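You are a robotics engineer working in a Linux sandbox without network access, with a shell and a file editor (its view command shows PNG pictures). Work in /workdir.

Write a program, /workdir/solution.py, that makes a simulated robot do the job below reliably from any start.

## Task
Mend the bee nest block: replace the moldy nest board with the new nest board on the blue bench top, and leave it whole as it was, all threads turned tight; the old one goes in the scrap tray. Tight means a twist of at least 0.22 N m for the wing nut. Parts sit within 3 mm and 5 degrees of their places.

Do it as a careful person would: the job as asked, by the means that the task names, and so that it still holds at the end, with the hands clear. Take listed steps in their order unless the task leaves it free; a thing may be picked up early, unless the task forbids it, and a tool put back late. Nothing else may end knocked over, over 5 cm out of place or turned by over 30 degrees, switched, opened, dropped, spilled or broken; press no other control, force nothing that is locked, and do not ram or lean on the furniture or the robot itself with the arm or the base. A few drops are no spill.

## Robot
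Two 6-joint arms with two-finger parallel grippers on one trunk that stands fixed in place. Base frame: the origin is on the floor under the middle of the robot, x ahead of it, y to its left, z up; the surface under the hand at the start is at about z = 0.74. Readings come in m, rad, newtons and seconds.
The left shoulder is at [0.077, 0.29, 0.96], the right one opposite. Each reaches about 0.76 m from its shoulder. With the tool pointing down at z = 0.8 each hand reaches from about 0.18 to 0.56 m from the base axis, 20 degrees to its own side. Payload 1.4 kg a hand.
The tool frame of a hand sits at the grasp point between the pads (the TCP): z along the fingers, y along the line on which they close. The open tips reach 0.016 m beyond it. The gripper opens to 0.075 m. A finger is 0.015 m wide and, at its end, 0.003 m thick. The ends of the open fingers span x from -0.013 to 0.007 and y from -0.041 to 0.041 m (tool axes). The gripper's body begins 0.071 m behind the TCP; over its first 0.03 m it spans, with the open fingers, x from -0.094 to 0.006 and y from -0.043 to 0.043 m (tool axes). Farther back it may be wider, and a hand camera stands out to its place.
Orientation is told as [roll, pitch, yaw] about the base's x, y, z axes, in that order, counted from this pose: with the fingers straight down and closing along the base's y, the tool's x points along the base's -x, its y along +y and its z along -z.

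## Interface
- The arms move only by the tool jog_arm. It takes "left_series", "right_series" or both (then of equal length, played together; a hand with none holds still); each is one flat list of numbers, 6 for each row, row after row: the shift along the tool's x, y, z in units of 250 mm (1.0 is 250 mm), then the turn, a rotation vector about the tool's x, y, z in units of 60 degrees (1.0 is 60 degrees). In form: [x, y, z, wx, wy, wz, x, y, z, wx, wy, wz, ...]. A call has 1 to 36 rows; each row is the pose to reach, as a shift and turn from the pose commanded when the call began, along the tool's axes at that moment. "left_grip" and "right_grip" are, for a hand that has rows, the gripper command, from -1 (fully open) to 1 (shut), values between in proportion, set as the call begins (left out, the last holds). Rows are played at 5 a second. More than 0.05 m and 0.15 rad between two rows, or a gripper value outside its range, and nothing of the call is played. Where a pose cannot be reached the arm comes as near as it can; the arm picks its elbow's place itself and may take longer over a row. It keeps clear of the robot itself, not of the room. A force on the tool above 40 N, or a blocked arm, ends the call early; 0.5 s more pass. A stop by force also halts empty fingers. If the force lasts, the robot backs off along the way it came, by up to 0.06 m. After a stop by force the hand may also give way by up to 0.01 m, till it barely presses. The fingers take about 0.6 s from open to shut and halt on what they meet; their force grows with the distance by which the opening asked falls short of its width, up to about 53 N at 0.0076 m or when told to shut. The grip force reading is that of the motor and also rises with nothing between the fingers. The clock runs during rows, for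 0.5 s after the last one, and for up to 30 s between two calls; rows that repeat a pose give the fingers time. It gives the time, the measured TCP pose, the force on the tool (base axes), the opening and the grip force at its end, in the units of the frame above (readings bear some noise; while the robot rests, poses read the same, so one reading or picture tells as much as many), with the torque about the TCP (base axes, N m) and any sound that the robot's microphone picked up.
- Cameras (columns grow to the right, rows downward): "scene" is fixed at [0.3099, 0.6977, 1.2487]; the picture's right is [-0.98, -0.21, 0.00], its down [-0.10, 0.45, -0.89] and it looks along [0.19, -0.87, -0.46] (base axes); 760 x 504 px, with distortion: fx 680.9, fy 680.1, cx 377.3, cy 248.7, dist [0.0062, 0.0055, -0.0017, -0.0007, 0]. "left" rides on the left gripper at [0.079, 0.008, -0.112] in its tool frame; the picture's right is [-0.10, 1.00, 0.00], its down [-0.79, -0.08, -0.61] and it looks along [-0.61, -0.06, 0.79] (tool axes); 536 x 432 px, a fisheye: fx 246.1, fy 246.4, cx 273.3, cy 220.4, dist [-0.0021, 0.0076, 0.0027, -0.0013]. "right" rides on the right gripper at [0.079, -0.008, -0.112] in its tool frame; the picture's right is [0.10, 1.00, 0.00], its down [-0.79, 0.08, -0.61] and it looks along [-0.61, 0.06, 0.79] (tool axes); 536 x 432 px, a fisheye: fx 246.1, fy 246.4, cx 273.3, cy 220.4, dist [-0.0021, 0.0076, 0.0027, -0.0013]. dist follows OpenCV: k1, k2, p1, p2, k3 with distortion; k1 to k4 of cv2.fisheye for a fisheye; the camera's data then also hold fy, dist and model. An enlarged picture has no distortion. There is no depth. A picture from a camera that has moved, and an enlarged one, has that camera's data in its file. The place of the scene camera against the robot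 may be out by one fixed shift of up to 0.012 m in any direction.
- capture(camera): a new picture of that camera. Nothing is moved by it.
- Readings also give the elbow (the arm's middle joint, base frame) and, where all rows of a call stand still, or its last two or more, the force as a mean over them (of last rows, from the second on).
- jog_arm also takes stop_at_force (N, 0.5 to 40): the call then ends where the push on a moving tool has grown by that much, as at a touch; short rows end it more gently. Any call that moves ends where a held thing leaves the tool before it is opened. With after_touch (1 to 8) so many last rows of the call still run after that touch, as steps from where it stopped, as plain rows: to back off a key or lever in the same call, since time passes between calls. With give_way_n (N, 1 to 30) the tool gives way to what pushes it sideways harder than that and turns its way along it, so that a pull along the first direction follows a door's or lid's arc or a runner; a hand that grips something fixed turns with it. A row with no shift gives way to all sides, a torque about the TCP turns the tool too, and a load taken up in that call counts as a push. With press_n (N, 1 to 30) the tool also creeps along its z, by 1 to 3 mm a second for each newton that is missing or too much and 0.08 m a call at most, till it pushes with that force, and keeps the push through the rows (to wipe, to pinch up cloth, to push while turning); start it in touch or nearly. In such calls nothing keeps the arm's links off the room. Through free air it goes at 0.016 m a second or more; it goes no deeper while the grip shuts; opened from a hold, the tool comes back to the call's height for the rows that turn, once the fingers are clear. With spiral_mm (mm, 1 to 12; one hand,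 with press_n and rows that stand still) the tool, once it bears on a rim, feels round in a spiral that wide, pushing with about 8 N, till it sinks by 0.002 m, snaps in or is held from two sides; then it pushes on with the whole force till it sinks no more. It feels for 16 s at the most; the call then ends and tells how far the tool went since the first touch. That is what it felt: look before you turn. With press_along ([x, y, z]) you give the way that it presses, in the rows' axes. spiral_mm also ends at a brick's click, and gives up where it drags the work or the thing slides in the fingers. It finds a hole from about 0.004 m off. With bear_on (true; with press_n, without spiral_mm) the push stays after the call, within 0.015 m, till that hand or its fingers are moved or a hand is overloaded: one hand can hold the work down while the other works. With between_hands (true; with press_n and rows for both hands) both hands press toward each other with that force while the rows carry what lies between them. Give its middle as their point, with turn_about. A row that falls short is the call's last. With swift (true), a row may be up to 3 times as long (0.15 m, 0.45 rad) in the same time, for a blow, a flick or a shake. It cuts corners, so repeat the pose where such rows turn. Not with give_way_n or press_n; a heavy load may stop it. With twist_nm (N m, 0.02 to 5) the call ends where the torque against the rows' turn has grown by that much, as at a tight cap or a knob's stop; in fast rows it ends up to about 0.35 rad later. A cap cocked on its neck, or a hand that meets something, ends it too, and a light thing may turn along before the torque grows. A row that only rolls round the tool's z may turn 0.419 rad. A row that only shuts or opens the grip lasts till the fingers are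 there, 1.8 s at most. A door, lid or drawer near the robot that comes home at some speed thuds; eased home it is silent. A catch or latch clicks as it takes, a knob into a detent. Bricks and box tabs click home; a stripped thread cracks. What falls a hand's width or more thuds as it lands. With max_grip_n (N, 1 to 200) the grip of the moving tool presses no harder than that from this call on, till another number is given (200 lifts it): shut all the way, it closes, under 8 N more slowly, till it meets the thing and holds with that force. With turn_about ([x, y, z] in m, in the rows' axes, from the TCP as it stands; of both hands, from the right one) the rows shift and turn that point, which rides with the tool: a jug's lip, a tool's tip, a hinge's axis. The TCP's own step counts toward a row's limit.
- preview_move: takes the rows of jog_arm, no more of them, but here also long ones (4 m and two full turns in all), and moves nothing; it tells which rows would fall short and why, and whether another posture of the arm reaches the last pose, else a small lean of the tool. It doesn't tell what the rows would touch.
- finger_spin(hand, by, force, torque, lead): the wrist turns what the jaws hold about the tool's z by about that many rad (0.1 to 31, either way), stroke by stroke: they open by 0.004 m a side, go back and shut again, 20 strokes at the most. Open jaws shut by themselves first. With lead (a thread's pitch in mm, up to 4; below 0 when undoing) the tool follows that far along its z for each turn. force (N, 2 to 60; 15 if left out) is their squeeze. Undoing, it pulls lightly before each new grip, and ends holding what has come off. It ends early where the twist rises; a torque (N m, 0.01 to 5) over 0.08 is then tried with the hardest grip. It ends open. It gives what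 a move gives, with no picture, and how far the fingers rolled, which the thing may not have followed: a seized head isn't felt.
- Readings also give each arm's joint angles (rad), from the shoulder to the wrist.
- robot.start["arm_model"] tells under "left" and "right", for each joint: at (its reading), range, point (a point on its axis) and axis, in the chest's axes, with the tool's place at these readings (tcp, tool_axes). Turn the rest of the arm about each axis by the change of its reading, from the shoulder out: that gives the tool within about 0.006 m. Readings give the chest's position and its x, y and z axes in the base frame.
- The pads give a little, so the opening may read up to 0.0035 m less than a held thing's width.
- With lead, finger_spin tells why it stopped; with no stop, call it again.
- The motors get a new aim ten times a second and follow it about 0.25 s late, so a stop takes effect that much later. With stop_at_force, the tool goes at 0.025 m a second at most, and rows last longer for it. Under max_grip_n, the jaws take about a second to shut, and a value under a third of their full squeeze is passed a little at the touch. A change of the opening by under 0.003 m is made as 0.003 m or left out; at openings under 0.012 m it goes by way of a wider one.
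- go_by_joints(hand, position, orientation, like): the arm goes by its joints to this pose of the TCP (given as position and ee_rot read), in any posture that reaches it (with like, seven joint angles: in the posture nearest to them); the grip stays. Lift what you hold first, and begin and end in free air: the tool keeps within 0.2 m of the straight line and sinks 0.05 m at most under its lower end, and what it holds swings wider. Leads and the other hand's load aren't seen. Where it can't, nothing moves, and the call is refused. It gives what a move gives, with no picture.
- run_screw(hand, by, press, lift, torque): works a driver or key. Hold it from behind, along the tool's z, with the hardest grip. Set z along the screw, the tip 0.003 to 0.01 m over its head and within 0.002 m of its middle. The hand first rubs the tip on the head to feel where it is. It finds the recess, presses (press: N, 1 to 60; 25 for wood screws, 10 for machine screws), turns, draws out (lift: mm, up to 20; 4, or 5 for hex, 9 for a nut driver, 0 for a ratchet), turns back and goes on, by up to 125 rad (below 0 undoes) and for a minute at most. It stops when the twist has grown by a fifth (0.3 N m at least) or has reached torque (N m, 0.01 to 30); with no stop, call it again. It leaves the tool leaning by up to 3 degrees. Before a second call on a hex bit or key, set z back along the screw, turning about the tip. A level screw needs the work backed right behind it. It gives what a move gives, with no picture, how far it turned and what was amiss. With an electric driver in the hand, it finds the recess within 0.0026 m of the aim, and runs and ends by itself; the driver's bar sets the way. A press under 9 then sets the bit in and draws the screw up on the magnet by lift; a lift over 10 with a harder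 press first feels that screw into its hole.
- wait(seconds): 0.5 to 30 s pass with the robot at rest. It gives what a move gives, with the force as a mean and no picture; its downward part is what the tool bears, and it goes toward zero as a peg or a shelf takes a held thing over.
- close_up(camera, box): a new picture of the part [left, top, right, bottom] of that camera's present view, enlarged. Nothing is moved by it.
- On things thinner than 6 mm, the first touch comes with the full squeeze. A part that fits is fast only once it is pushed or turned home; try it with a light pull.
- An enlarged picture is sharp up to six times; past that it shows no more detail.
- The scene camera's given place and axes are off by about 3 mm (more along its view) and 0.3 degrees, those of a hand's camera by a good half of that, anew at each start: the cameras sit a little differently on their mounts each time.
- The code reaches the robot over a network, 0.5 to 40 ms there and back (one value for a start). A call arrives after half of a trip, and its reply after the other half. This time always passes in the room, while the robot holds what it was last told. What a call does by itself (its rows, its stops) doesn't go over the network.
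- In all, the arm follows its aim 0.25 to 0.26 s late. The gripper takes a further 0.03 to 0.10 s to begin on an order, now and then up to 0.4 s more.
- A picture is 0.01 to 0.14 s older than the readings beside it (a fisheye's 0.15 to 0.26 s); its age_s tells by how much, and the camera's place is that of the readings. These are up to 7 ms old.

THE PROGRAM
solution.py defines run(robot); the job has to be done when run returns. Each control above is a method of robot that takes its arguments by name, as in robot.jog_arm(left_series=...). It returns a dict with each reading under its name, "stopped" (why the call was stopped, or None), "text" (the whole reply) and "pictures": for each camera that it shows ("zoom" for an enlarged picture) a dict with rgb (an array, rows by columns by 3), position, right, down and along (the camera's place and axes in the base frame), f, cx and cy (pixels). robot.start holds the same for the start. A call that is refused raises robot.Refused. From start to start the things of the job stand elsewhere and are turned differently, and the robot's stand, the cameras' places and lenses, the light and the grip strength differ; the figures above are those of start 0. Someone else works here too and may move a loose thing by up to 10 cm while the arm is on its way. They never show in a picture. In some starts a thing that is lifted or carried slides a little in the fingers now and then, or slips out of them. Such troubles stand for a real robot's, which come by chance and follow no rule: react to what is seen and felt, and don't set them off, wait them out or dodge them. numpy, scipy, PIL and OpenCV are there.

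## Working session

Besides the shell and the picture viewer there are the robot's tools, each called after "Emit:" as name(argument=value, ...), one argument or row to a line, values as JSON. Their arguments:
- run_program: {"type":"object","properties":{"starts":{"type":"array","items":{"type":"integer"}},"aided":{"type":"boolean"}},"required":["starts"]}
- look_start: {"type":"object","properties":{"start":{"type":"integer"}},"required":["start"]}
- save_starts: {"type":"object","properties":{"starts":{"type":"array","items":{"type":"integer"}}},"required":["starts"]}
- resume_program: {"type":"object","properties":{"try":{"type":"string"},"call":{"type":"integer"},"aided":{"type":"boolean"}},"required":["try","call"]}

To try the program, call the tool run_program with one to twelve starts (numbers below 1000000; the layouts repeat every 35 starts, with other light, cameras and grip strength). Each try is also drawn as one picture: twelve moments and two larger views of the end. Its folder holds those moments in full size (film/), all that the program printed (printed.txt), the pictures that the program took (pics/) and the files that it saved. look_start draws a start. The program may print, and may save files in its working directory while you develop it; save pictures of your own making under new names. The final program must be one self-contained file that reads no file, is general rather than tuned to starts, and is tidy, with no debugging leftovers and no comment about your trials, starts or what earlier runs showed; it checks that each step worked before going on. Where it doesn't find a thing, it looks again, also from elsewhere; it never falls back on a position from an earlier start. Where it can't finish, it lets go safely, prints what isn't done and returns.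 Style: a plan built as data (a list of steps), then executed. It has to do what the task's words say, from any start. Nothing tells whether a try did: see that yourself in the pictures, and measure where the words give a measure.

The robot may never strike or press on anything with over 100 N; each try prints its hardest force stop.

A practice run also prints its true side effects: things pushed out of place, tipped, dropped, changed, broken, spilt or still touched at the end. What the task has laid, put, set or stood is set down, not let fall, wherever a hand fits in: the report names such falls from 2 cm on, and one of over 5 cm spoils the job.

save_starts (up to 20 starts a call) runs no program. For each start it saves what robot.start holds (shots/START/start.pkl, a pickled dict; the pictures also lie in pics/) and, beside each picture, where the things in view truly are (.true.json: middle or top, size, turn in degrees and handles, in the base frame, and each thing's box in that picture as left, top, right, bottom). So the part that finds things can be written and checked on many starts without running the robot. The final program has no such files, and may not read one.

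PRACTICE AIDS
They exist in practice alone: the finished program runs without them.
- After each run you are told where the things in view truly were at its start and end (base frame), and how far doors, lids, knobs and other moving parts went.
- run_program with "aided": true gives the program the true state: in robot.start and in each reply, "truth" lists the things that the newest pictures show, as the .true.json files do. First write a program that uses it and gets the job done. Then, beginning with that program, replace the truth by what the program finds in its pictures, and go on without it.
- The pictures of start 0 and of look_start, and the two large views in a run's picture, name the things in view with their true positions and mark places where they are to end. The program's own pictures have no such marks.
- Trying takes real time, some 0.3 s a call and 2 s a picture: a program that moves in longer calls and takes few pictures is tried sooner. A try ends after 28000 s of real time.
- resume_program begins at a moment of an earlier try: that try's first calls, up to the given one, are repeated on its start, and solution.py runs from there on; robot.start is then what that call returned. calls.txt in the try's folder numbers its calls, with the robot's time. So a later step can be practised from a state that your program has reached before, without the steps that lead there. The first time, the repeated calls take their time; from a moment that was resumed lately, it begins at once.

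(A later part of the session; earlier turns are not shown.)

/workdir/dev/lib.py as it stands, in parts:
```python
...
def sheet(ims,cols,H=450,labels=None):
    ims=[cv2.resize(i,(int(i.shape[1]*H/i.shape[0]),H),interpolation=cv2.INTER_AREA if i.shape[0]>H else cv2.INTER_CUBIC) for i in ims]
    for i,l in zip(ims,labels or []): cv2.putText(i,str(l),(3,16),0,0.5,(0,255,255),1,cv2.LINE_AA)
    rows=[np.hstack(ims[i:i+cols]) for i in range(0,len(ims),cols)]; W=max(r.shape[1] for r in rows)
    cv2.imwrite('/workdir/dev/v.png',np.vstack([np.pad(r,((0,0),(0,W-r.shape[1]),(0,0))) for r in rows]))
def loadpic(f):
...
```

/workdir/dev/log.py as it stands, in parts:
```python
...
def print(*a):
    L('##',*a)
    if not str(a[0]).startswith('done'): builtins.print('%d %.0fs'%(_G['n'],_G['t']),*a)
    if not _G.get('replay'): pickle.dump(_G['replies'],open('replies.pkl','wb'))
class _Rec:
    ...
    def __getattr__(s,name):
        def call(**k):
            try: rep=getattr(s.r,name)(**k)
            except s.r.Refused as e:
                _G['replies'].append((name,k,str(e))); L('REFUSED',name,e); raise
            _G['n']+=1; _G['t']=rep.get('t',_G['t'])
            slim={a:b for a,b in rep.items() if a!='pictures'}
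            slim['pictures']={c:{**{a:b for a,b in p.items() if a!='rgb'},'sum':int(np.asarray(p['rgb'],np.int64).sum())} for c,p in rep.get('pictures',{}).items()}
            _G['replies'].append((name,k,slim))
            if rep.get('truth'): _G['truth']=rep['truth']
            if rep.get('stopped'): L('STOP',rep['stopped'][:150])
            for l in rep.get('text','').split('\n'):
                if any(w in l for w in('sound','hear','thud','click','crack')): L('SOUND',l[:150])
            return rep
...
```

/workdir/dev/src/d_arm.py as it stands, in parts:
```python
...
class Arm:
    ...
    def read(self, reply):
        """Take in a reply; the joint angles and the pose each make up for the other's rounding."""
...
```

```bash
cd /workdir; python3 - <<'E'
import pickle
R=pickle.load(open(f'runs/015_start0/replies.pkl','rb')); last=None
for k,(n,a,r) in enumerate(R[:335]):
    if isinstance(r,str): continue
    b=[t['centre'] for t in r.get('truth',[]) if t['name']=='nest board' and 'centre' in t and t['centre'][2]<.75]
    if b and (b!=last or k>255): print(k,n,r.get('t'),b,r.get('left_position')); last=b
E
grep -h "held .* moved" runs/015_*/log.txt | python3 -c "
import sys,re
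for l in sys.stdin:
    v=[float(x) for x in re.search(r'moved \[(.*?)\]',l).group(1).split()]
    if max(map(abs,v[:3]))>1.8 or max(map(abs,v[3:5]))>25: print(l[:150].rstrip())"
awk '$1>=785 && $1<=886' runs/015_start4/log.txt | grep "turn\|##\|nut rise" | awk '{ if ($3=="turn") printf "%s T%s| ", $6,$10; else print }' | cut -c1-700;  grep "turn" runs/015_start4/log.txt | awk '{printf "%s ", $10}' | cut -c1-400; grep -n "T \|tight" runs/009*/printed.txt | head -5
```

```text
0 start 0.0 [[0.565, 0.191, 0.747]] [0.3077, 0.1284, 1.0007]
256 jog_arm 436.8 [[0.565, 0.191, 0.747]] [0.1973, 0.4209, 1.0066]
257 jog_arm 438.9 [[0.565, 0.191, 0.747]] [0.1973, 0.4209, 1.0066]
258 jog_arm 439.9 [[0.565, 0.191, 0.747]] [0.1972, 0.4209, 1.0066]
259 jog_arm 441.2 [[0.565, 0.191, 0.747]] [0.1972, 0.4209, 1.0066]
260 jog_arm 443.3 [[0.565, 0.191, 0.747]] [0.1972, 0.4209, 1.0066]
261 close_up None [[0.565, 0.191, 0.747]] None
262 jog_arm 446.6 [[0.565, 0.191, 0.747]] [0.1972, 0.4209, 1.0066]
263 close_up None [[0.565, 0.191, 0.747]] None
264 jog_arm 448.9 [[0.565, 0.191, 0.747]] [0.1972, 0.4209, 1.0066]
265 close_up None [[0.565, 0.191, 0.747]] None
266 jog_arm 451.0 [[0.565, 0.191, 0.747]] [0.1972, 0.4209, 1.0066]
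267 close_up None [[0.565, 0.191, 0.747]] None
268 jog_arm 452.4 [[0.565, 0.191, 0.747]] [0.1972, 0.4209, 1.0066]
269 jog_arm 454.0 [[0.565, 0.191, 0.747]] [0.1972, 0.4209, 1.0066]
270 jog_arm 455.5 [[0.565, 0.191, 0.747]] [0.1972, 0.4209, 1.0066]
271 jog_arm 457.0 [[0.565, 0.191, 0.747]] [0.1972, 0.4208, 1.0066]
272 jog_arm 458.5 [[0.565, 0.191, 0.747]] [0.1972, 0.4208, 1.0066]
273 jog_arm 459.9 [[0.565, 0.191, 0.747]] [0.1976, 0.4207, 1.0068]
274 jog_arm 460.8 [[0.565, 0.191, 0.747]] [0.1976, 0.4207, 1.0068]
275 close_up None [[0.565, 0.191, 0.747]] None
276 close_up None [[0.565, 0.191, 0.747]] None
277 jog_arm 462.3 [[0.565, 0.191, 0.747]] [0.1976, 0.4207, 1.0068]
278 jog_arm 463.2 [[0.565, 0.191, 0.747]] [0.1976, 0.4207, 1.0068]
279 close_up None [[0.565, 0.191, 0.747]] None
280 close_up None [[0.565, 0.191, 0.747]] None
281 jog_arm 464.7 [[0.565, 0.191, 0.747]] [0.1976, 0.4207, 1.0068]
282 jog_arm 465.6 [[0.565, 0.191, 0.747]] [0.1976, 0.4207, 1.0068]
283 close_up None [[0.565, 0.191, 0.747]] None
284 close_up None [[0.565, 0.191, 0.747]] None
285 jog_arm 467.1 [[0.565, 0.191, 0.747]] [0.1976, 0.4207, 1.0068]
286 jog_arm 468.9 [[0.565, 0.191, 0.747]] [0.1976, 0.4207, 1.0068]
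287 close_up None [[0.565, 0.191, 0.747]] None
288 jog_arm 473.5 [[0.565, 0.191, 0.747]] [0.1976, 0.4207, 1.0068]
289 close_up None [[0.565, 0.191, 0.747]] None
290 jog_arm 475.9 [[0.565, 0.191, 0.747]] [0.1976, 0.4207, 1.0068]
291 jog_arm 478.1 [[0.565, 0.191, 0.747]] [0.1976, 0.4207, 1.0068]
292 jog_arm 479.0 [[0.565, 0.191, 0.747]] [0.1976, 0.4207, 1.0068]
293 jog_arm 480.5 [[0.565, 0.191, 0.747]] [0.1976, 0.4207, 1.0068]
294 jog_arm 482.6 [[0.565, 0.191, 0.747]] [0.1976, 0.4207, 1.0068]
295 close_up None [[0.565, 0.191, 0.747]] None
296 jog_arm 485.9 [[0.565, 0.191, 0.747]] [0.1975, 0.4207, 1.0068]
297 close_up None [[0.565, 0.191, 0.747]] None
298 jog_arm 488.6 [[0.565, 0.191, 0.747]] [0.1975, 0.4207, 1.0068]
299 close_up None [[0.565, 0.191, 0.747]] None
300 jog_arm 490.7 [[0.565, 0.191, 0.747]] [0.1975, 0.4207, 1.0068]
301 close_up None [[0.565, 0.191, 0.747]] None
302 jog_arm 492.2 [[0.565, 0.191, 0.747]] [0.1975, 0.4207, 1.0068]
303 jog_arm 493.7 [[0.565, 0.191, 0.747]] [0.1975, 0.4207, 1.0068]
304 jog_arm 495.2 [[0.565, 0.191, 0.747]] [0.1975, 0.4207, 1.0068]
305 jog_arm 496.8 [[0.565, 0.191, 0.747]] [0.1975, 0.4207, 1.0068]
306 jog_arm 498.3 [[0.565, 0.191, 0.747]] [0.1975, 0.4207, 1.0068]
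307 jog_arm 499.8 [[0.565, 0.191, 0.747]] [0.1975, 0.4207, 1.0068]
308 jog_arm 501.3 [[0.565, 0.191, 0.747]] [0.1975, 0.4207, 1.0068]
309 jog_arm 502.6 [[0.565, 0.191, 0.747]] [0.1975, 0.4207, 1.0068]
310 jog_arm 504.4 [[0.565, 0.191, 0.747]] [0.1975, 0.4207, 1.0068]
311 close_up None [[0.565, 0.191, 0.747]] None
312 jog_arm 508.8 [[0.565, 0.191, 0.747]] [0.1975, 0.4207, 1.0069]
313 close_up None [[0.565, 0.191, 0.747]] None
314 jog_arm 511.3 [[0.565, 0.191, 0.747]] [0.1975, 0.4207, 1.0069]
315 jog_arm 513.2 [[0.565, 0.191, 0.747]] [0.1975, 0.4207, 1.0069]
316 jog_arm 514.1 [[0.565, 0.191, 0.747]] [0.1975, 0.4207, 1.0069]
317 jog_arm 515.6 [[0.565, 0.191, 0.747]] [0.1975, 0.4207, 1.0069]
318 jog_arm 517.8 [[0.565, 0.191, 0.747]] [0.1975, 0.4207, 1.0069]
319 close_up None [[0.565, 0.191, 0.747]] None
320 jog_arm 521.5 [[0.565, 0.191, 0.747]] [0.1975, 0.4206, 1.0069]
321 jog_arm 525.8 [[0.515, 0.249, 0.747]] [0.5493, 0.1919, 0.802]
322 close_up None [[0.515, 0.249, 0.747]] None
323 close_up None [[0.515, 0.249, 0.747]] None
324 jog_arm 528.7 [[0.515, 0.249, 0.747]] [0.5495, 0.193, 0.8618]
325 jog_arm 531.9 [[0.515, 0.249, 0.747]] [0.2973, 0.1731, 1.0039]
326 capture None [[0.515, 0.249, 0.747]] None
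327 close_up None [[0.515, 0.249, 0.747]] None
328 close_up None [[0.515, 0.249, 0.747]] None
329 close_up None [[0.515, 0.249, 0.747]] None
330 jog_arm 535.5 [[0.515, 0.249, 0.747]] [0.2648, 0.3389, 1.0021]
331 capture None [[0.515, 0.249, 0.747]] None
332 close_up None [[0.515, 0.249, 0.747]] None
333 close_up None [[0.515, 0.249, 0.747]] None
334 close_up None [[0.515, 0.249, 0.747]] None
 250  427.7   held the roof moved [ 0.   0.   2.4 -3.5  3.2 -0.2] w 57.0 (447.3 26.3 872.9 | 58.0 t1.0) TRUE d[ 2.6  6.5 -0.9] yaw 1 tilt 1
 625  876.9   held the moldy board moved [-0.   0.2 15.2  1.7  1.2 -1.2] w 57.6 (381.0 82.4 884.4 | 65.1 t0.6) TRUE d[ 7.   4.7 -0.9] yaw 1 tilt 1
 338  557.4   held the moldy board moved [  0.4  -0.1  -0.1  -4.  -29.    3.2] w 57.3 (479.7 645.2 839.7 | -89.8 t3.2) TRUE d[1.7 4.  1.8] yaw -0 tilt
 348  578.9   held the moldy board moved [  0.6  -0.2   0.3 -18.4 -44.6   7.1] w 57.3 (480.8 648.9 841.7 | -89.6 t2.8) TRUE d[ 4.5 -0.8 -1.2] yaw -0 t
 372  628.1   held the moldy board moved [  0.8  -0.3   0.5 -17.6 -41.    2.2] w 57.5 (235.5 -231.2 761.3 | 80.2 t4.0) TRUE d[22.5  3.7 -5.8] yaw -0 t
 686 1097.2   held wing nut 2 moved [ -0.    0.2   1.9   1.6 -15.7   0.4] w 11.7 (259.1 -98.9 777.8 | 100.1 t1.3) TRUE d[11.9 -0.9 -1.3] yaw -0 tilt 1
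 627  989.4   held wing nut 2 moved [ 0.4  0.1  2.   1.1 12.1 -0.7] w 11.7 (360.8 121.2 777.1 | 39.7 t0.7) TRUE d[ 7.2 -5.3 -1.6] yaw -1 tilt 1
 787 1281.1   nut rise 1.10 yaw 100 TRUE d[ 9.4 -0.7 -1.6] yaw -0 tilt 0
 789 1283.9   nut rise 0.43 yaw 100 TRUE d[10.  -0.6 -0.9] yaw 0 tilt 0
58 T0.09| 53 T0.10| 48 T0.09| 43 T0.13| 38 T0.11| 33 T0.10| 28 T0.11| 23 T0.10| 18 T0.16| 13 T0.07| 8 T0.10| 3 T0.14| -2 T0.17| -7 T0.20| -12 T0.20| -17 T0.18| -22 T0.17| -27 T0.21| -32 T0.25| -37 T0.20| -42 T0.23| -46 T0.22| -52 T0.28| -57 T0.28| -61 T0.26| -66 T0.29| -71 T0.29| -76 T0.37| -81 T0.31| -86 T0.33| -91 T0.39|  825 1339.0   nut rise 0.55 yaw -33 TRUE d[10.2 -1.2 -1.1] yaw -1 tilt 0
86 T0.35| 82 T0.35| 77 T0.41| 72 T0.38| 67 T0.43| 62 T0.45|  837 1354.4   nut rise 0.31 yaw -60 TRUE d[10.2 -0.6 -0.8] yaw -1 tilt 0
 838 1356.7 ## done: tighten wing nut 1
 841 1359.0   nut rise 0.68 yaw -136 TRUE d[ 7.6 -0.2 -1.2] yaw -0 tilt 0
 843 1361.8   nut rise 0.45 yaw -136 TRUE d[ 8.1 -0.6 -0.9] yaw -0 tilt 0
9 T0.14| 4 T0.13| -1 T0.11| -6 T0.15| -11 T0.16| -16 T0.16| -21 T0.16| -26 T0.16| -31 T0.16| -36 T0.17| -41 T0.19| -46 T0.25| -51 T0.22| -55 T0.22| -61 T0.24| -66 T0.29| -70 T0.26| -75 T0.23| -80 T0.26| -85 T0.29| -90 T0.33| -95 T0.30|  870 1403.1   nut rise 0.70 yaw 136 TRUE d[ 9.1  0.6 -1.2] yaw -0 tilt 0
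82 T0.32| 77 T0.34| 72 T0.32| 67 T0.38| 62 T0.34| 58 T0.42| 52 T0.44|  884 1421.4   nut rise 0.57 yaw 106 TRUE d[ 8.6  0.6 -1.1] yaw -1 tilt 0
 885 1423.7 ## done: tighten wing nut 2
-0.05 -0.08 -0.05 -0.04 -0.04 -0.07 -0.04 -0.07 -0.05 -0.03 -0.05 -0.06 0.01 -0.09 -0.05 -0.03 -0.02 -0.04 -0.05 -0.06 -0.05 -0.03 -0.07 -0.05 -0.08 -0.05 0.02 0.05 0.01 0.04 0.03 0.07 0.02 -0.02 0.05 0.06 0.07 0.10 -0.06 0.04 0.04 0.05 0.04 0.02 0.04 0.04 0.06 0.05 0.06 0.06 0.06 0.00 0.09 0.10 0.09 0.13 0.11 0.10 0.11 0.10 0.16 0.07 0.10 0.14 0.17 0.20 0.20 0.18 0.17 0.21 0.25 0.20 0.23 0.22 0.2
2:up t 141.6 p [0.3702, 0.1306, 0.8827] rot [ 1.4 -0.3 26. ] F [-0.6, 0.0, -1.7] T [0.03, -0.08, -0.01] w 0.0123 12.4 q [0.414, 0.48, 0.0, 1.616, 1.061, 1.592, 0.869] stop None
4:dn t 142.3 p [0.3706, 0.1301, 0.8809] rot [ 1.3 -0.5 26. ] F [2.6, -1.0, 0.1] T [0.02, 0.06, -0.04] w 0.0123 12.2 q [0.415, 0.482, 0.0, 1.621, 1.051, 1.592, 0.869] stop None
6:dn t 143.1 p [0.3708, 0.1303, 0.8798] rot [ 1.2 -0.6 26.1] F [1.2, -0.1, 0.7] T [0.02, 0.01, -0.04] w 0.0123 11.7 q [0.415, 0.482, 0.0, 1.625, 1.045, 1.592, 0.869] stop None
8:open t 144.0 p [0.3719, 0.1287, 0.8799] rot [ 0.7 -0.5 26. ] F [0.2, 0.7, -0.5] T [0.09, 0.04, -0.03] w 0.0301 0.1 q [0.415, 0.482, 0.0, 1.625, 1.038, 1.587, 0.869] stop None
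10:up t 144.7 p [0.3715, 0.1281, 0.8963] rot [ 1.2 -0.1 26. ] F [1.2, -0.2, -1.3] T [0.06, -0.03, -0.07] w 0.0301 0.2 q [0.415, 0.475, 0.0, 1.569, 1.112, 1.587, 0.871] stop None
```

```bash
cd /workdir; cat > dev/rep.py <<'E'
# replay helpers
import sys; sys.path.insert(0,'/workdir/dev')
from lib import *
def replies(run):
    R=pickle.load(open(f'/workdir/runs/{run}/replies.pkl','rb'))
    return R
def pic_of(run,n,R=None):
    f=sorted(glob.glob(f'/workdir/runs/{run}/pics/*.png'))
    return f
E
python3 - <<'E'
import sys; sys.path.insert(0,'/workdir/dev'); from rep import *
R=replies('015_start4'); print([(k,n) for k,(n,a,r) in enumerate(R[:30]) if not isinstance(r,str) and r['pictures']])
print(sorted(os.listdir('runs/015_start4/pics'))[:40:2], len(os.listdir('runs/015_start4/pics'))//2, sum(1 for n,a,r in R if not isinstance(r,str) and r['pictures']))
print(open('runs/015_start4/calls.txt').read()[:300])
print(sorted(os.listdir('runs/015_start4/pics'))[-6:])
E
```

```text
[(0, 'start'), (5, 'capture'), (6, 'close_up'), (7, 'close_up'), (8, 'close_up'), (9, 'close_up'), (10, 'close_up'), (11, 'close_up'), (12, 'close_up'), (13, 'close_up'), (15, 'capture'), (16, 'close_up'), (17, 'close_up'), (20, 'capture'), (21, 'close_up'), (22, 'close_up'), (24, 'capture'), (25, 'close_up'), (27, 'capture'), (28, 'close_up'), (29, 'close_up')]
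['000_left.json', '000_right.json', '000_scene.json', '006_left.json', '007_zoom.json', '008_zoom.json', '009_zoom.json', '010_zoom.json', '011_zoom.json', '012_zoom.json', '013_zoom.json', '014_zoom.json', '016_left.json', '017_zoom.json', '018_zoom.json', '023_right.json', '024_zoom.json', '025_zoom.json', '027_right.json', '028_zoom.json'] 224 222
1 0.8 s go_by_joints
2 3.7 s jog_arm
3 4.5 s go_by_joints
4 6.4 s jog_arm
5 6.4 s capture
6 6.5 s close_up
7 6.9 s close_up
8 7.4 s close_up
9 7.6 s close_up
10 7.8 s close_up
11 8.3 s close_up
12 8.3 s close_up
13 8.4 s close_up
14 10.9 s jog_arm
15 10.9 s capture
16 11.2 s close_up
17 11.7 s close
['951_zoom.json', '951_zoom.png', '953_zoom.json', '953_zoom.png', '962_zoom.json', '962_zoom.png']
```

```bash
cd /workdir; ls; ls dev dev/src; wc -l dev/src/*.py dev/log.py; cat dev/src/a_geom.py dev/src/b_vision.py
```

```text
dev
pics
runs
shots
solution.py
start0
dev:
an1.py
an2.py
an3.py
an4.py
an5.py
an6.py
an7.py
an8.py
an9.py
c1.py
c2.py
e1.py
e2.py
e3.py
e4.py
e5.py
e6.py
err.pkl
kin.py
lib.py
log.py
m0.png
m12.png
m24.png
mk.py
mm.py
mont.py
p1.py
plot.py
rep.py
src
src_bak1
t1.py
t2.py
t3.py
t4.py
t5.py
t6.py
tab.py
v.png
vis0.py
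x1.py
x2.py
x3.py
xlib.py

dev/src:
a_geom.py
b_vision.py
c_chain.py
d_arm.py
e_bench.py
f_scene.py
g_plan.py
h_hands.py
i_job.py
  263 dev/src/a_geom.py
  143 dev/src/b_vision.py
   74 dev/src/c_chain.py
  257 dev/src/d_arm.py
   97 dev/src/e_bench.py
  206 dev/src/f_scene.py
  171 dev/src/g_plan.py
  331 dev/src/h_hands.py
  205 dev/src/i_job.py
   78 dev/log.py
 1825 total
"""Mend the bee nest block: swap its moldy board for the new one and bolt it up again."""
import itertools

import cv2
import numpy as np
from scipy import linalg, ndimage
from scipy.spatial import ConvexHull
from scipy.spatial.transform import Rotation

MM = 0.001
DEG = np.pi / 180

BENCH_Z = 0.74
FOOT = np.array([190, 100, 22]) * MM
BOARD = np.array([150, 58, 15]) * MM
ROOF = np.array([160, 58, 16]) * MM
TRAY = np.array([215, 125, 22]) * MM
NUT = np.array([34, 13, 19]) * MM
SIZES = {"foot": FOOT, "board": BOARD, "roof": ROOF, "tray": TRAY, "nut": NUT}
TRAY_FLOOR = 4 * MM
BOARD_COUNT = 5
RIBS = np.array([[-29, -25.5], [-17.75, -14.25], [-6.5, 6.5], [14.25, 17.75], [25.5, 29]]) * MM
GROOVE_FLOOR = 7 * MM
ROD_X = 58 * MM
ROD_TOP = 129 * MM
HOLE_RADIUS = 3.3 * MM
SEAT = FOOT[2] + BOARD_COUNT * BOARD[2] + ROOF[2]
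HUB_RADIUS = 6.5 * MM
HUB_HEIGHT = 9 * MM
WING = np.array([[5, 1], [10.8, 3], [16.8, 11], [16.8, 17], [13.7, 19], [8.8, 17.1], [5.2, 9]]) * MM
WING_THICKNESS = 3.1 * MM
PITCH = 1 * MM
THREAD_LENGTH = 6 * MM
FULL_OPENING = 75 * MM


class Trouble(Exception):
    """A step did not work."""


# ---------------------------------------------------------------- poses (4 x 4 matrices)

inv = np.linalg.inv


def pose(position=(0, 0, 0), turn=(0, 0, 0)):
    """The pose with this position and this rotation vector or rotation matrix."""
    T = np.eye(4)
    T[:3, :3] = turn if np.ndim(turn) == 2 else Rotation.from_rotvec(turn).as_matrix()
    T[:3, 3] = position
    return T


def nudge(six):
    return pose(six[:3], six[3:])


def as_six(T):
    """Position and rotation vector of a pose, or of each of several."""
    return np.concatenate([T[..., :3, 3], Rotation.from_matrix(T[..., :3, :3]).as_rotvec()], -1)


def twist(T, goal):
    """The shift and the turn, in base axes, that lead from a pose to another."""
    turn = Rotation.from_matrix(goal[..., :3, :3] @ T[..., :3, :3].swapaxes(-1, -2)).as_rotvec()
    return np.concatenate([goal[..., :3, 3] - T[..., :3, 3], turn], -1)


def level(x, y, z, yaw):
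    return pose((x, y, z), (0, 0, yaw))


def raised(T, dz):
    return pose((0, 0, dz)) @ T


def turned(T, yaw):
    return T @ level(0, 0, 0, yaw)


def distance(A, B):
    return np.linalg.norm(A[..., :3, 3] - B[..., :3, 3], axis=-1)


def yaw_of(T):
    return np.arctan2(T[1, 0], T[0, 0])


def tilt_of(T):
    return np.arccos(np.clip(T[2, 2], -1, 1))


def wrap(angle, period=2 * np.pi):
    return (angle + period / 2) % period - period / 2


def carry(T, points):
    return np.asarray(points) @ T[..., :3, :3].swapaxes(-1, -2) + T[..., None, :3, 3]


def unit(v):
    return v / np.linalg.norm(v, axis=-1, keepdims=True)


def corners(low, high):
    return np.array(list(itertools.product(*zip(low, high))))


def box(size):
    """The corners of a box that stands on the origin."""
    return corners(size * [-0.5, -0.5, 0], size * [0.5, 0.5, 1])


def lattice(*axes):
    return np.stack(np.meshgrid(*axes, indexing="ij"), -1)


def gap_to_box(points, T, size):
    """How far points are outside a box that stands on a pose."""
    out = np.abs(carry(inv(T), points) - size * [0, 0, 0.5]) - size / 2
    return np.linalg.norm(out.clip(0), axis=-1) + out.max(-1).clip(None, 0)


# ---------------------------------------------------------------- shapes

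class Shape:
    """Points on a thing's edges, and the convex solids that it is made of.

    A row of `marks` holds a point, the edge's direction there and, where it is
    known, the direction toward the brighter side. A solid is a list of planes.
    """

    def __init__(self, marks=(), solids=()):
        self.marks = np.reshape(marks, (-1, 3, 3))
        self.solids = list(solids)

    def __add__(self, other):
        return Shape(np.concatenate([self.marks, other.marks]), self.solids + other.solids)

    def at(self, T):
        marks = self.marks @ T[:3, :3].T
        marks[:, 0] += T[:3, 3]
        return Shape(marks, [planes @ inv(T) for planes in self.solids])

    def blank(self, margin=0.0):
        """The same solids, grown by the margin, as something that only hides."""
        return Shape(solids=[planes - [0, 0, 0, margin] for planes in self.solids])

    def hides(self, points, eye):
        hidden = np.zeros(len(points), bool)
        for planes in self.solids:
            outside = points @ planes[:, :3].T + planes[:, 3] + 0.15 * MM
            rate = (eye - points) @ planes[:, :3].T + 1e-12
            enter = np.where(rate < 0, -outside / rate, 0).max(1)
            leave = np.where(rate > 0, -outside / rate, 1).min(1)
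            hidden |= np.maximum(enter, 0) < np.minimum(leave, 1)
        return hidden

    def seen_from(self, eye):
        return self.marks[~self.hides(self.marks[:, 0], eye)]


def solid(points):
    return Shape(solids=[np.unique(ConvexHull(points).equations.round(9), axis=0)])


def line(a, b, step, bright=(0, 0, 0)):
    a, b = np.array(a, float), np.array(b, float)
    n = max(1, round(np.linalg.norm(b - a) / step))
    return Shape([[a + (b - a) * (k + 0.5) / n, unit(b - a), bright] for k in range(n)])


def circle(centre, radius, count, bright=0):
    rays = [np.array([np.cos(a), np.sin(a), 0]) for a in np.arange(count) * 2 * np.pi / count]
    return Shape([[centre + radius * r, (-r[1], r[0], 0), bright * r] for r in rays])


def total(shapes):
    return sum(shapes, Shape())


def cuboid(size, step=4 * MM):
    points = box(size)
    edges = [line(a, b, step) for a, b in itertools.combinations(points, 2) if (a != b).sum() == 1]
    return total(edges) + solid(points)


def holes(height):
    return total(circle((x, 0, height), HOLE_RADIUS, 12, 1) for x in (-ROD_X, ROD_X))


def board_shape():
    x, y, z = BOARD * [0.5, 0.5, 1]
    shape = holes(z) + solid(corners((-x, -y, 0), (x, y, GROOVE_FLOOR + MM)))
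    for a, b in RIBS:
        shape += solid(corners((-x, a, 0), (x, b, z)))
        for side, inward in ((a, 1), (b, -1)):
            outer = abs(side) > y - MM
            shape += line((-x, side, z), (x, side, z), (4 if outer else 9) * MM, (0, 0 if outer else inward, 0))
        shape += total(line((end, a, z), (end, b, z), 1.8 * MM) for end in (-x, x))
    for s in (-1, 1):
        shape += line((-x, s * y, 0), (x, s * y, 0), 6 * MM) + line((s * x, -y, 0), (s * x, y, 0), 4 * MM)
    return shape


def nut_shape():
    rim = circle((0, 0, HUB_HEIGHT), HUB_RADIUS, 32)
    shape = rim + circle((0, 0, HUB_HEIGHT), HOLE_RADIUS, 20) + circle((0, 0, 0), HUB_RADIUS, 10)
    shape += solid(np.vstack([rim.marks[::2, 0], rim.marks[::2, 0] * [1, 1, 0]]))
    for end in (-1, 1):
        faces = [[(end * x, side * WING_THICKNESS / 2, z) for x, z in WING] for side in (-1, 1)]
        shape += solid(faces[0] + faces[1])
        shape += total(line(a, b, 1.3 * MM) for face in faces for a, b in zip(face[1:], face[2:]))
        shape += total(line(a, b, 1.3 * MM) for a, b in list(zip(*faces))[2:])
    return shape


def tray_shape():
    x, y, z = TRAY * [0.5, 0.5, 1]
    r = 12 * MM
    sides = [line((r - x, s * y, z), (x - r, s * y, z), 5 * MM) + line((s * x, r - y, z), (s * x, y - r, z), 5 * MM)
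             for s in (-1, 1)]
    return total(sides)


RODS = total(solid(corners((x - 3 * MM, -3 * MM, 0), (x + 3 * MM, 3 * MM, ROD_TOP))) for x in (-ROD_X, ROD_X))
SHAPES = {"foot": cuboid(FOOT) + RODS, "board": board_shape(), "roof": cuboid(ROOF) + holes(ROOF[2]),
          "nut": nut_shape(), "tray": tray_shape()}
BULK = {**SHAPES, "board": solid(box(BOARD))}


def fingertip_outline(side):
    """The outline that the hand's camera sees of a fully open finger."""
    def spot(x, out, z):
        return np.array([x * MM, side * (FULL_OPENING / 2 + out * MM), z * MM])

    knee, heel = spot(7.8, 6.1, -13), spot(-5.9, 0, 14.8)
    return (line(spot(7.8, 1.25, 14.8), knee, 2 * MM, (0, side, 0))
            + line(knee, spot(7.8, 17.2, -40), 2 * MM, (0, side, 0))
            + line(spot(5, 0, 14.8), heel, 1.5 * MM, (0, 0, 1))
            + line(heel, spot(-28.1, 0, -15), 2 * MM, (-1, 0, 0)))


def finger(side, opening):
    """The corners of a finger in the tool frame."""
    points = [(7, 0, 16), (-4, 0, 16), (7, 3, 16), (-4, 3, 16), (9, 0, -71), (-80, 0, -71),
              (9, 26, -60), (-80, 26, -60), (9, 26, -71), (-80, 0, -60)]
    return (np.array(points) * MM + [0, opening / 2, 0]) * [1, side, 1]


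def hand_shape(opening):
    body = corners(np.array([-94, -50, -200]) * MM, np.array([8, 50, -58]) * MM)
    return solid(finger(-1, opening)) + solid(finger(1, opening)) + solid(body)


def hand_points(opening):
    """Points all over the underside of the hand: fingers, body, wrist and camera."""
    tip, root = lattice([7, 1, -5], [0, 3], [16]), lattice([9, -35, -80], [0, 26], [-60])
    one = np.linspace(tip, root, 5).reshape(-1, 3) + [0, opening / 2 / MM, 0]
    body = lattice(np.linspace(-94, 8, 5), np.linspace(-50, 50, 5), [-62]).reshape(-1, 3)
    wrist = lattice([-100, -45, 10], [-50, 0, 50], [-130, -220]).reshape(-1, 3)
    camera = 30 * unit(lattice([-1, 0, 1], [-1, 0, 1], [0.1, 1.2]).reshape(-1, 3)) + [85, 0, -118]
    return np.vstack([one, one * [1, -1, 1], body, wrist, camera]) * MM

# ---------------------------------------------------------------- pictures

class Picture:
    def __init__(self, data):
        self.rgb = cv2.GaussianBlur(np.asarray(data["rgb"], np.float32), (0, 0), 0.7)
        self.focal = np.array([data["f"], data.get("fy", data["f"])])
        self.centre = np.array([data["cx"], data["cy"]]) - 0.5
        self.fisheye = data["dist"] if data.get("model") == "fisheye" else None
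        axes = np.array([data["right"], data["down"], data["along"]]).T
        self.told_pose = pose(data["position"], Rotation.from_matrix(axes).as_matrix())

    def project(self, points):
        """The pixels of points that are given in the camera's frame."""
        if self.fisheye is None:
            flat = points[..., :2] / np.maximum(points[..., 2:], MM)
        else:
            radius = np.linalg.norm(points[..., :2], axis=-1, keepdims=True) + 1e-12
            angle = np.arctan2(radius, points[..., 2:])
            bent = angle * np.polyval([*self.fisheye[::-1], 1], np.minimum(angle, 1.3) ** 2)
            flat = points[..., :2] * bent / radius
        return flat * self.focal + self.centre

    def covers(self, pixels, margin=4):
        size = np.array(self.rgb.shape[1::-1])
        inside = ((pixels > margin) & (pixels < size - 1 - margin)).all(-1)
        if self.fisheye is not None:
            inside &= np.linalg.norm((pixels - self.centre) / self.focal, axis=-1) < 1.04
        return inside

    def colours(self, pixels):
        return cv2.remap(self.rgb, pixels.astype(np.float32), None, cv2.INTER_LINEAR,
                         borderMode=cv2.BORDER_REPLICATE)


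class Edges:
    """What a picture shows across the visible edges of a shape, with the shape at a given pose."""

    STEP = 0.5

    def __init__(self, picture, shape, T):
        marks = shape.seen_from(inv(T)[:3, 3])
        marks = marks[picture.covers(picture.project(carry(T, marks[:, 0])))]
        if len(marks) < 12:
            raise Trouble("the thing is out of view")
        points = marks[:, 0]
        self.picture = picture
        self.pixels = picture.project(carry(T, points))
        slope = np.stack([picture.project(carry(T, points + 1e-5 * axis)) - self.pixels for axis in np.eye(3)], 2) / 1e-5
        self.along = unit(np.einsum("nij,nj->ni", slope, marks[:, 1]) + 1e-9)
        self.across = self.along[:, ::-1] * [1, -1]
        pull = np.einsum("ni,nij->nj", self.across, slope)
        self.sign = np.sign((pull * marks[:, 2]).sum(1))
        self.jacobian = np.hstack([pull, np.cross(points, pull)])

    def steps(self, reach):
        """The step in colour at offsets up to `reach` px across each edge, and its contrast from 0 to 1."""
        offsets = np.arange(-reach - 1, reach + 1.1, self.STEP)
        spots = self.pixels[:, None] + offsets[:, None] * self.across[:, None]
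        profile = np.mean([self.picture.colours(spots + s * self.along[:, None]) for s in (-1, 0, 1)], 0)
        change = profile[:, 2:] - profile[:, :-2]
        step = np.linalg.norm(change, axis=2)
        step[change.sum(2) * self.sign[:, None] < 0] = 0
        relative = (step / (profile[:, 1:-1].mean(2) + 40)) ** 2
        return offsets[1:-1], step, relative / (relative + 0.07 ** 2)

    def nearest(self, window):
        """The offset and the contrast of the likeliest edge near each mark."""
        offsets, step, contrast = self.steps(np.ceil(2 * window))
        peak = (step[:, 1:-1] >= step[:, :-2]) & (step[:, 1:-1] > step[:, 2:])
        merit = peak * np.sqrt(step[:, 1:-1]) * contrast[:, 1:-1] * np.exp(-0.5 * (offsets[1:-1] / window) ** 2)
        n, k = np.arange(len(merit)), merit.argmax(1) + 1
        a, b, c = step[n, k - 1], step[n, k], step[n, k + 1]
        shift = np.clip(0.5 * (a - c) / np.minimum(a - 2 * b + c, -1e-6), -1, 1)
        return offsets[k] + shift * self.STEP, contrast[n, k] * peak[n, k - 1]


def search_pose(picture, shape, T, spread):
    """Anneal a swarm of poses around T; the best ones, no two alike."""
    edges = Edges(picture, shape, T)
    reach = np.linalg.norm(edges.jacobian * spread, axis=1).mean()
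    offsets, step, contrast = edges.steps(np.ceil(3.5 * reach + 3))
    contrast = (contrast * (step >= ndimage.maximum_filter1d(step, 3, axis=1))).astype(np.float32)
    first = np.arange(len(contrast)) * len(offsets)
    random = np.random.default_rng(0)
    swarm, scale = np.zeros((1, 6)), 1.0
    while True:
        width = max(0.22 * reach * scale, 0.9)
        kernel = np.exp(-0.5 * (np.arange(-round(6 * width), round(6 * width) + 1) * Edges.STEP / width) ** 2)
        field = ndimage.grey_dilation(contrast, structure=kernel[None] - 1).clip(0)
        born = swarm[random.integers(len(swarm), size=5000)] + random.normal(size=(5000, 6)) * spread * scale
        swarm = np.vstack([swarm, born])
        shifts = (swarm @ edges.jacobian.T).astype(np.float32)
        cells = np.rint((shifts - offsets[0]) / Edges.STEP).clip(0, len(offsets) - 1).astype(int)
        score = field.ravel()[cells + first].mean(1) - 0.002 * ((swarm / spread) ** 2).sum(1)
        best = np.argsort(-score)[:120]
        swarm, shifts = swarm[best], shifts[best]
        if reach * scale < 2:
            break
        scale *= 0.5
    chosen = []
    for k in range(len(swarm)):
        if len(chosen) < 3 and all(np.std(shifts[k] - shifts[j]) > 2.5 for j in chosen):
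            chosen.append(k)
    return [T @ nudge(swarm[k]) for k in chosen]


class Fit:
    """A shape's pose in the camera's frame, drawn onto the edges of a picture.

    Its quality is the share of edges found, lengthwise or crosswise, whichever is less.
    """

    def __init__(self, picture, shape, T, guess, spread):
        prior = np.diag(1 / (2 * spread) ** 2)
        for window in (4, 3, 2, 1.5, 1.2):
            edges = Edges(picture, shape, T)
            offset, contrast = edges.nearest(window)
            back, move = as_six(inv(T) @ guess), np.zeros(6)
            for _ in range(4):
                miss = offset - edges.jacobian @ move
                weighted = edges.jacobian.T * (contrast / (1 + (miss / (0.4 * window)) ** 2))
                information = weighted @ edges.jacobian + prior
                move = np.linalg.solve(information, weighted @ offset + prior @ back)
            T = T @ nudge(move)
        self.pose, self.edges = T, edges
        self.covariance = inv(information)
        self.hits = contrast * np.exp(-0.5 * (miss / 0.7) ** 2)
        shares = unit(edges.jacobian[:, :2] + 1e-9) ** 2
        self.quality = (self.hits @ shares / (shares.sum(0) + 1)).min()


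def fit_shape(picture, shape, guesses, spread):
    """The best fit near any of the guessed poses; `spread` is their error (x, y, z, and turn about each)."""
    spread = np.array(spread, float)
    fits = []
    for guess in guesses:
        try:
            fits += [Fit(picture, shape, T, guess, spread) for T in search_pose(picture, shape, guess, spread)]
        except Trouble:
            pass
    return max(fits, key=lambda fit: fit.quality, default=None)
```

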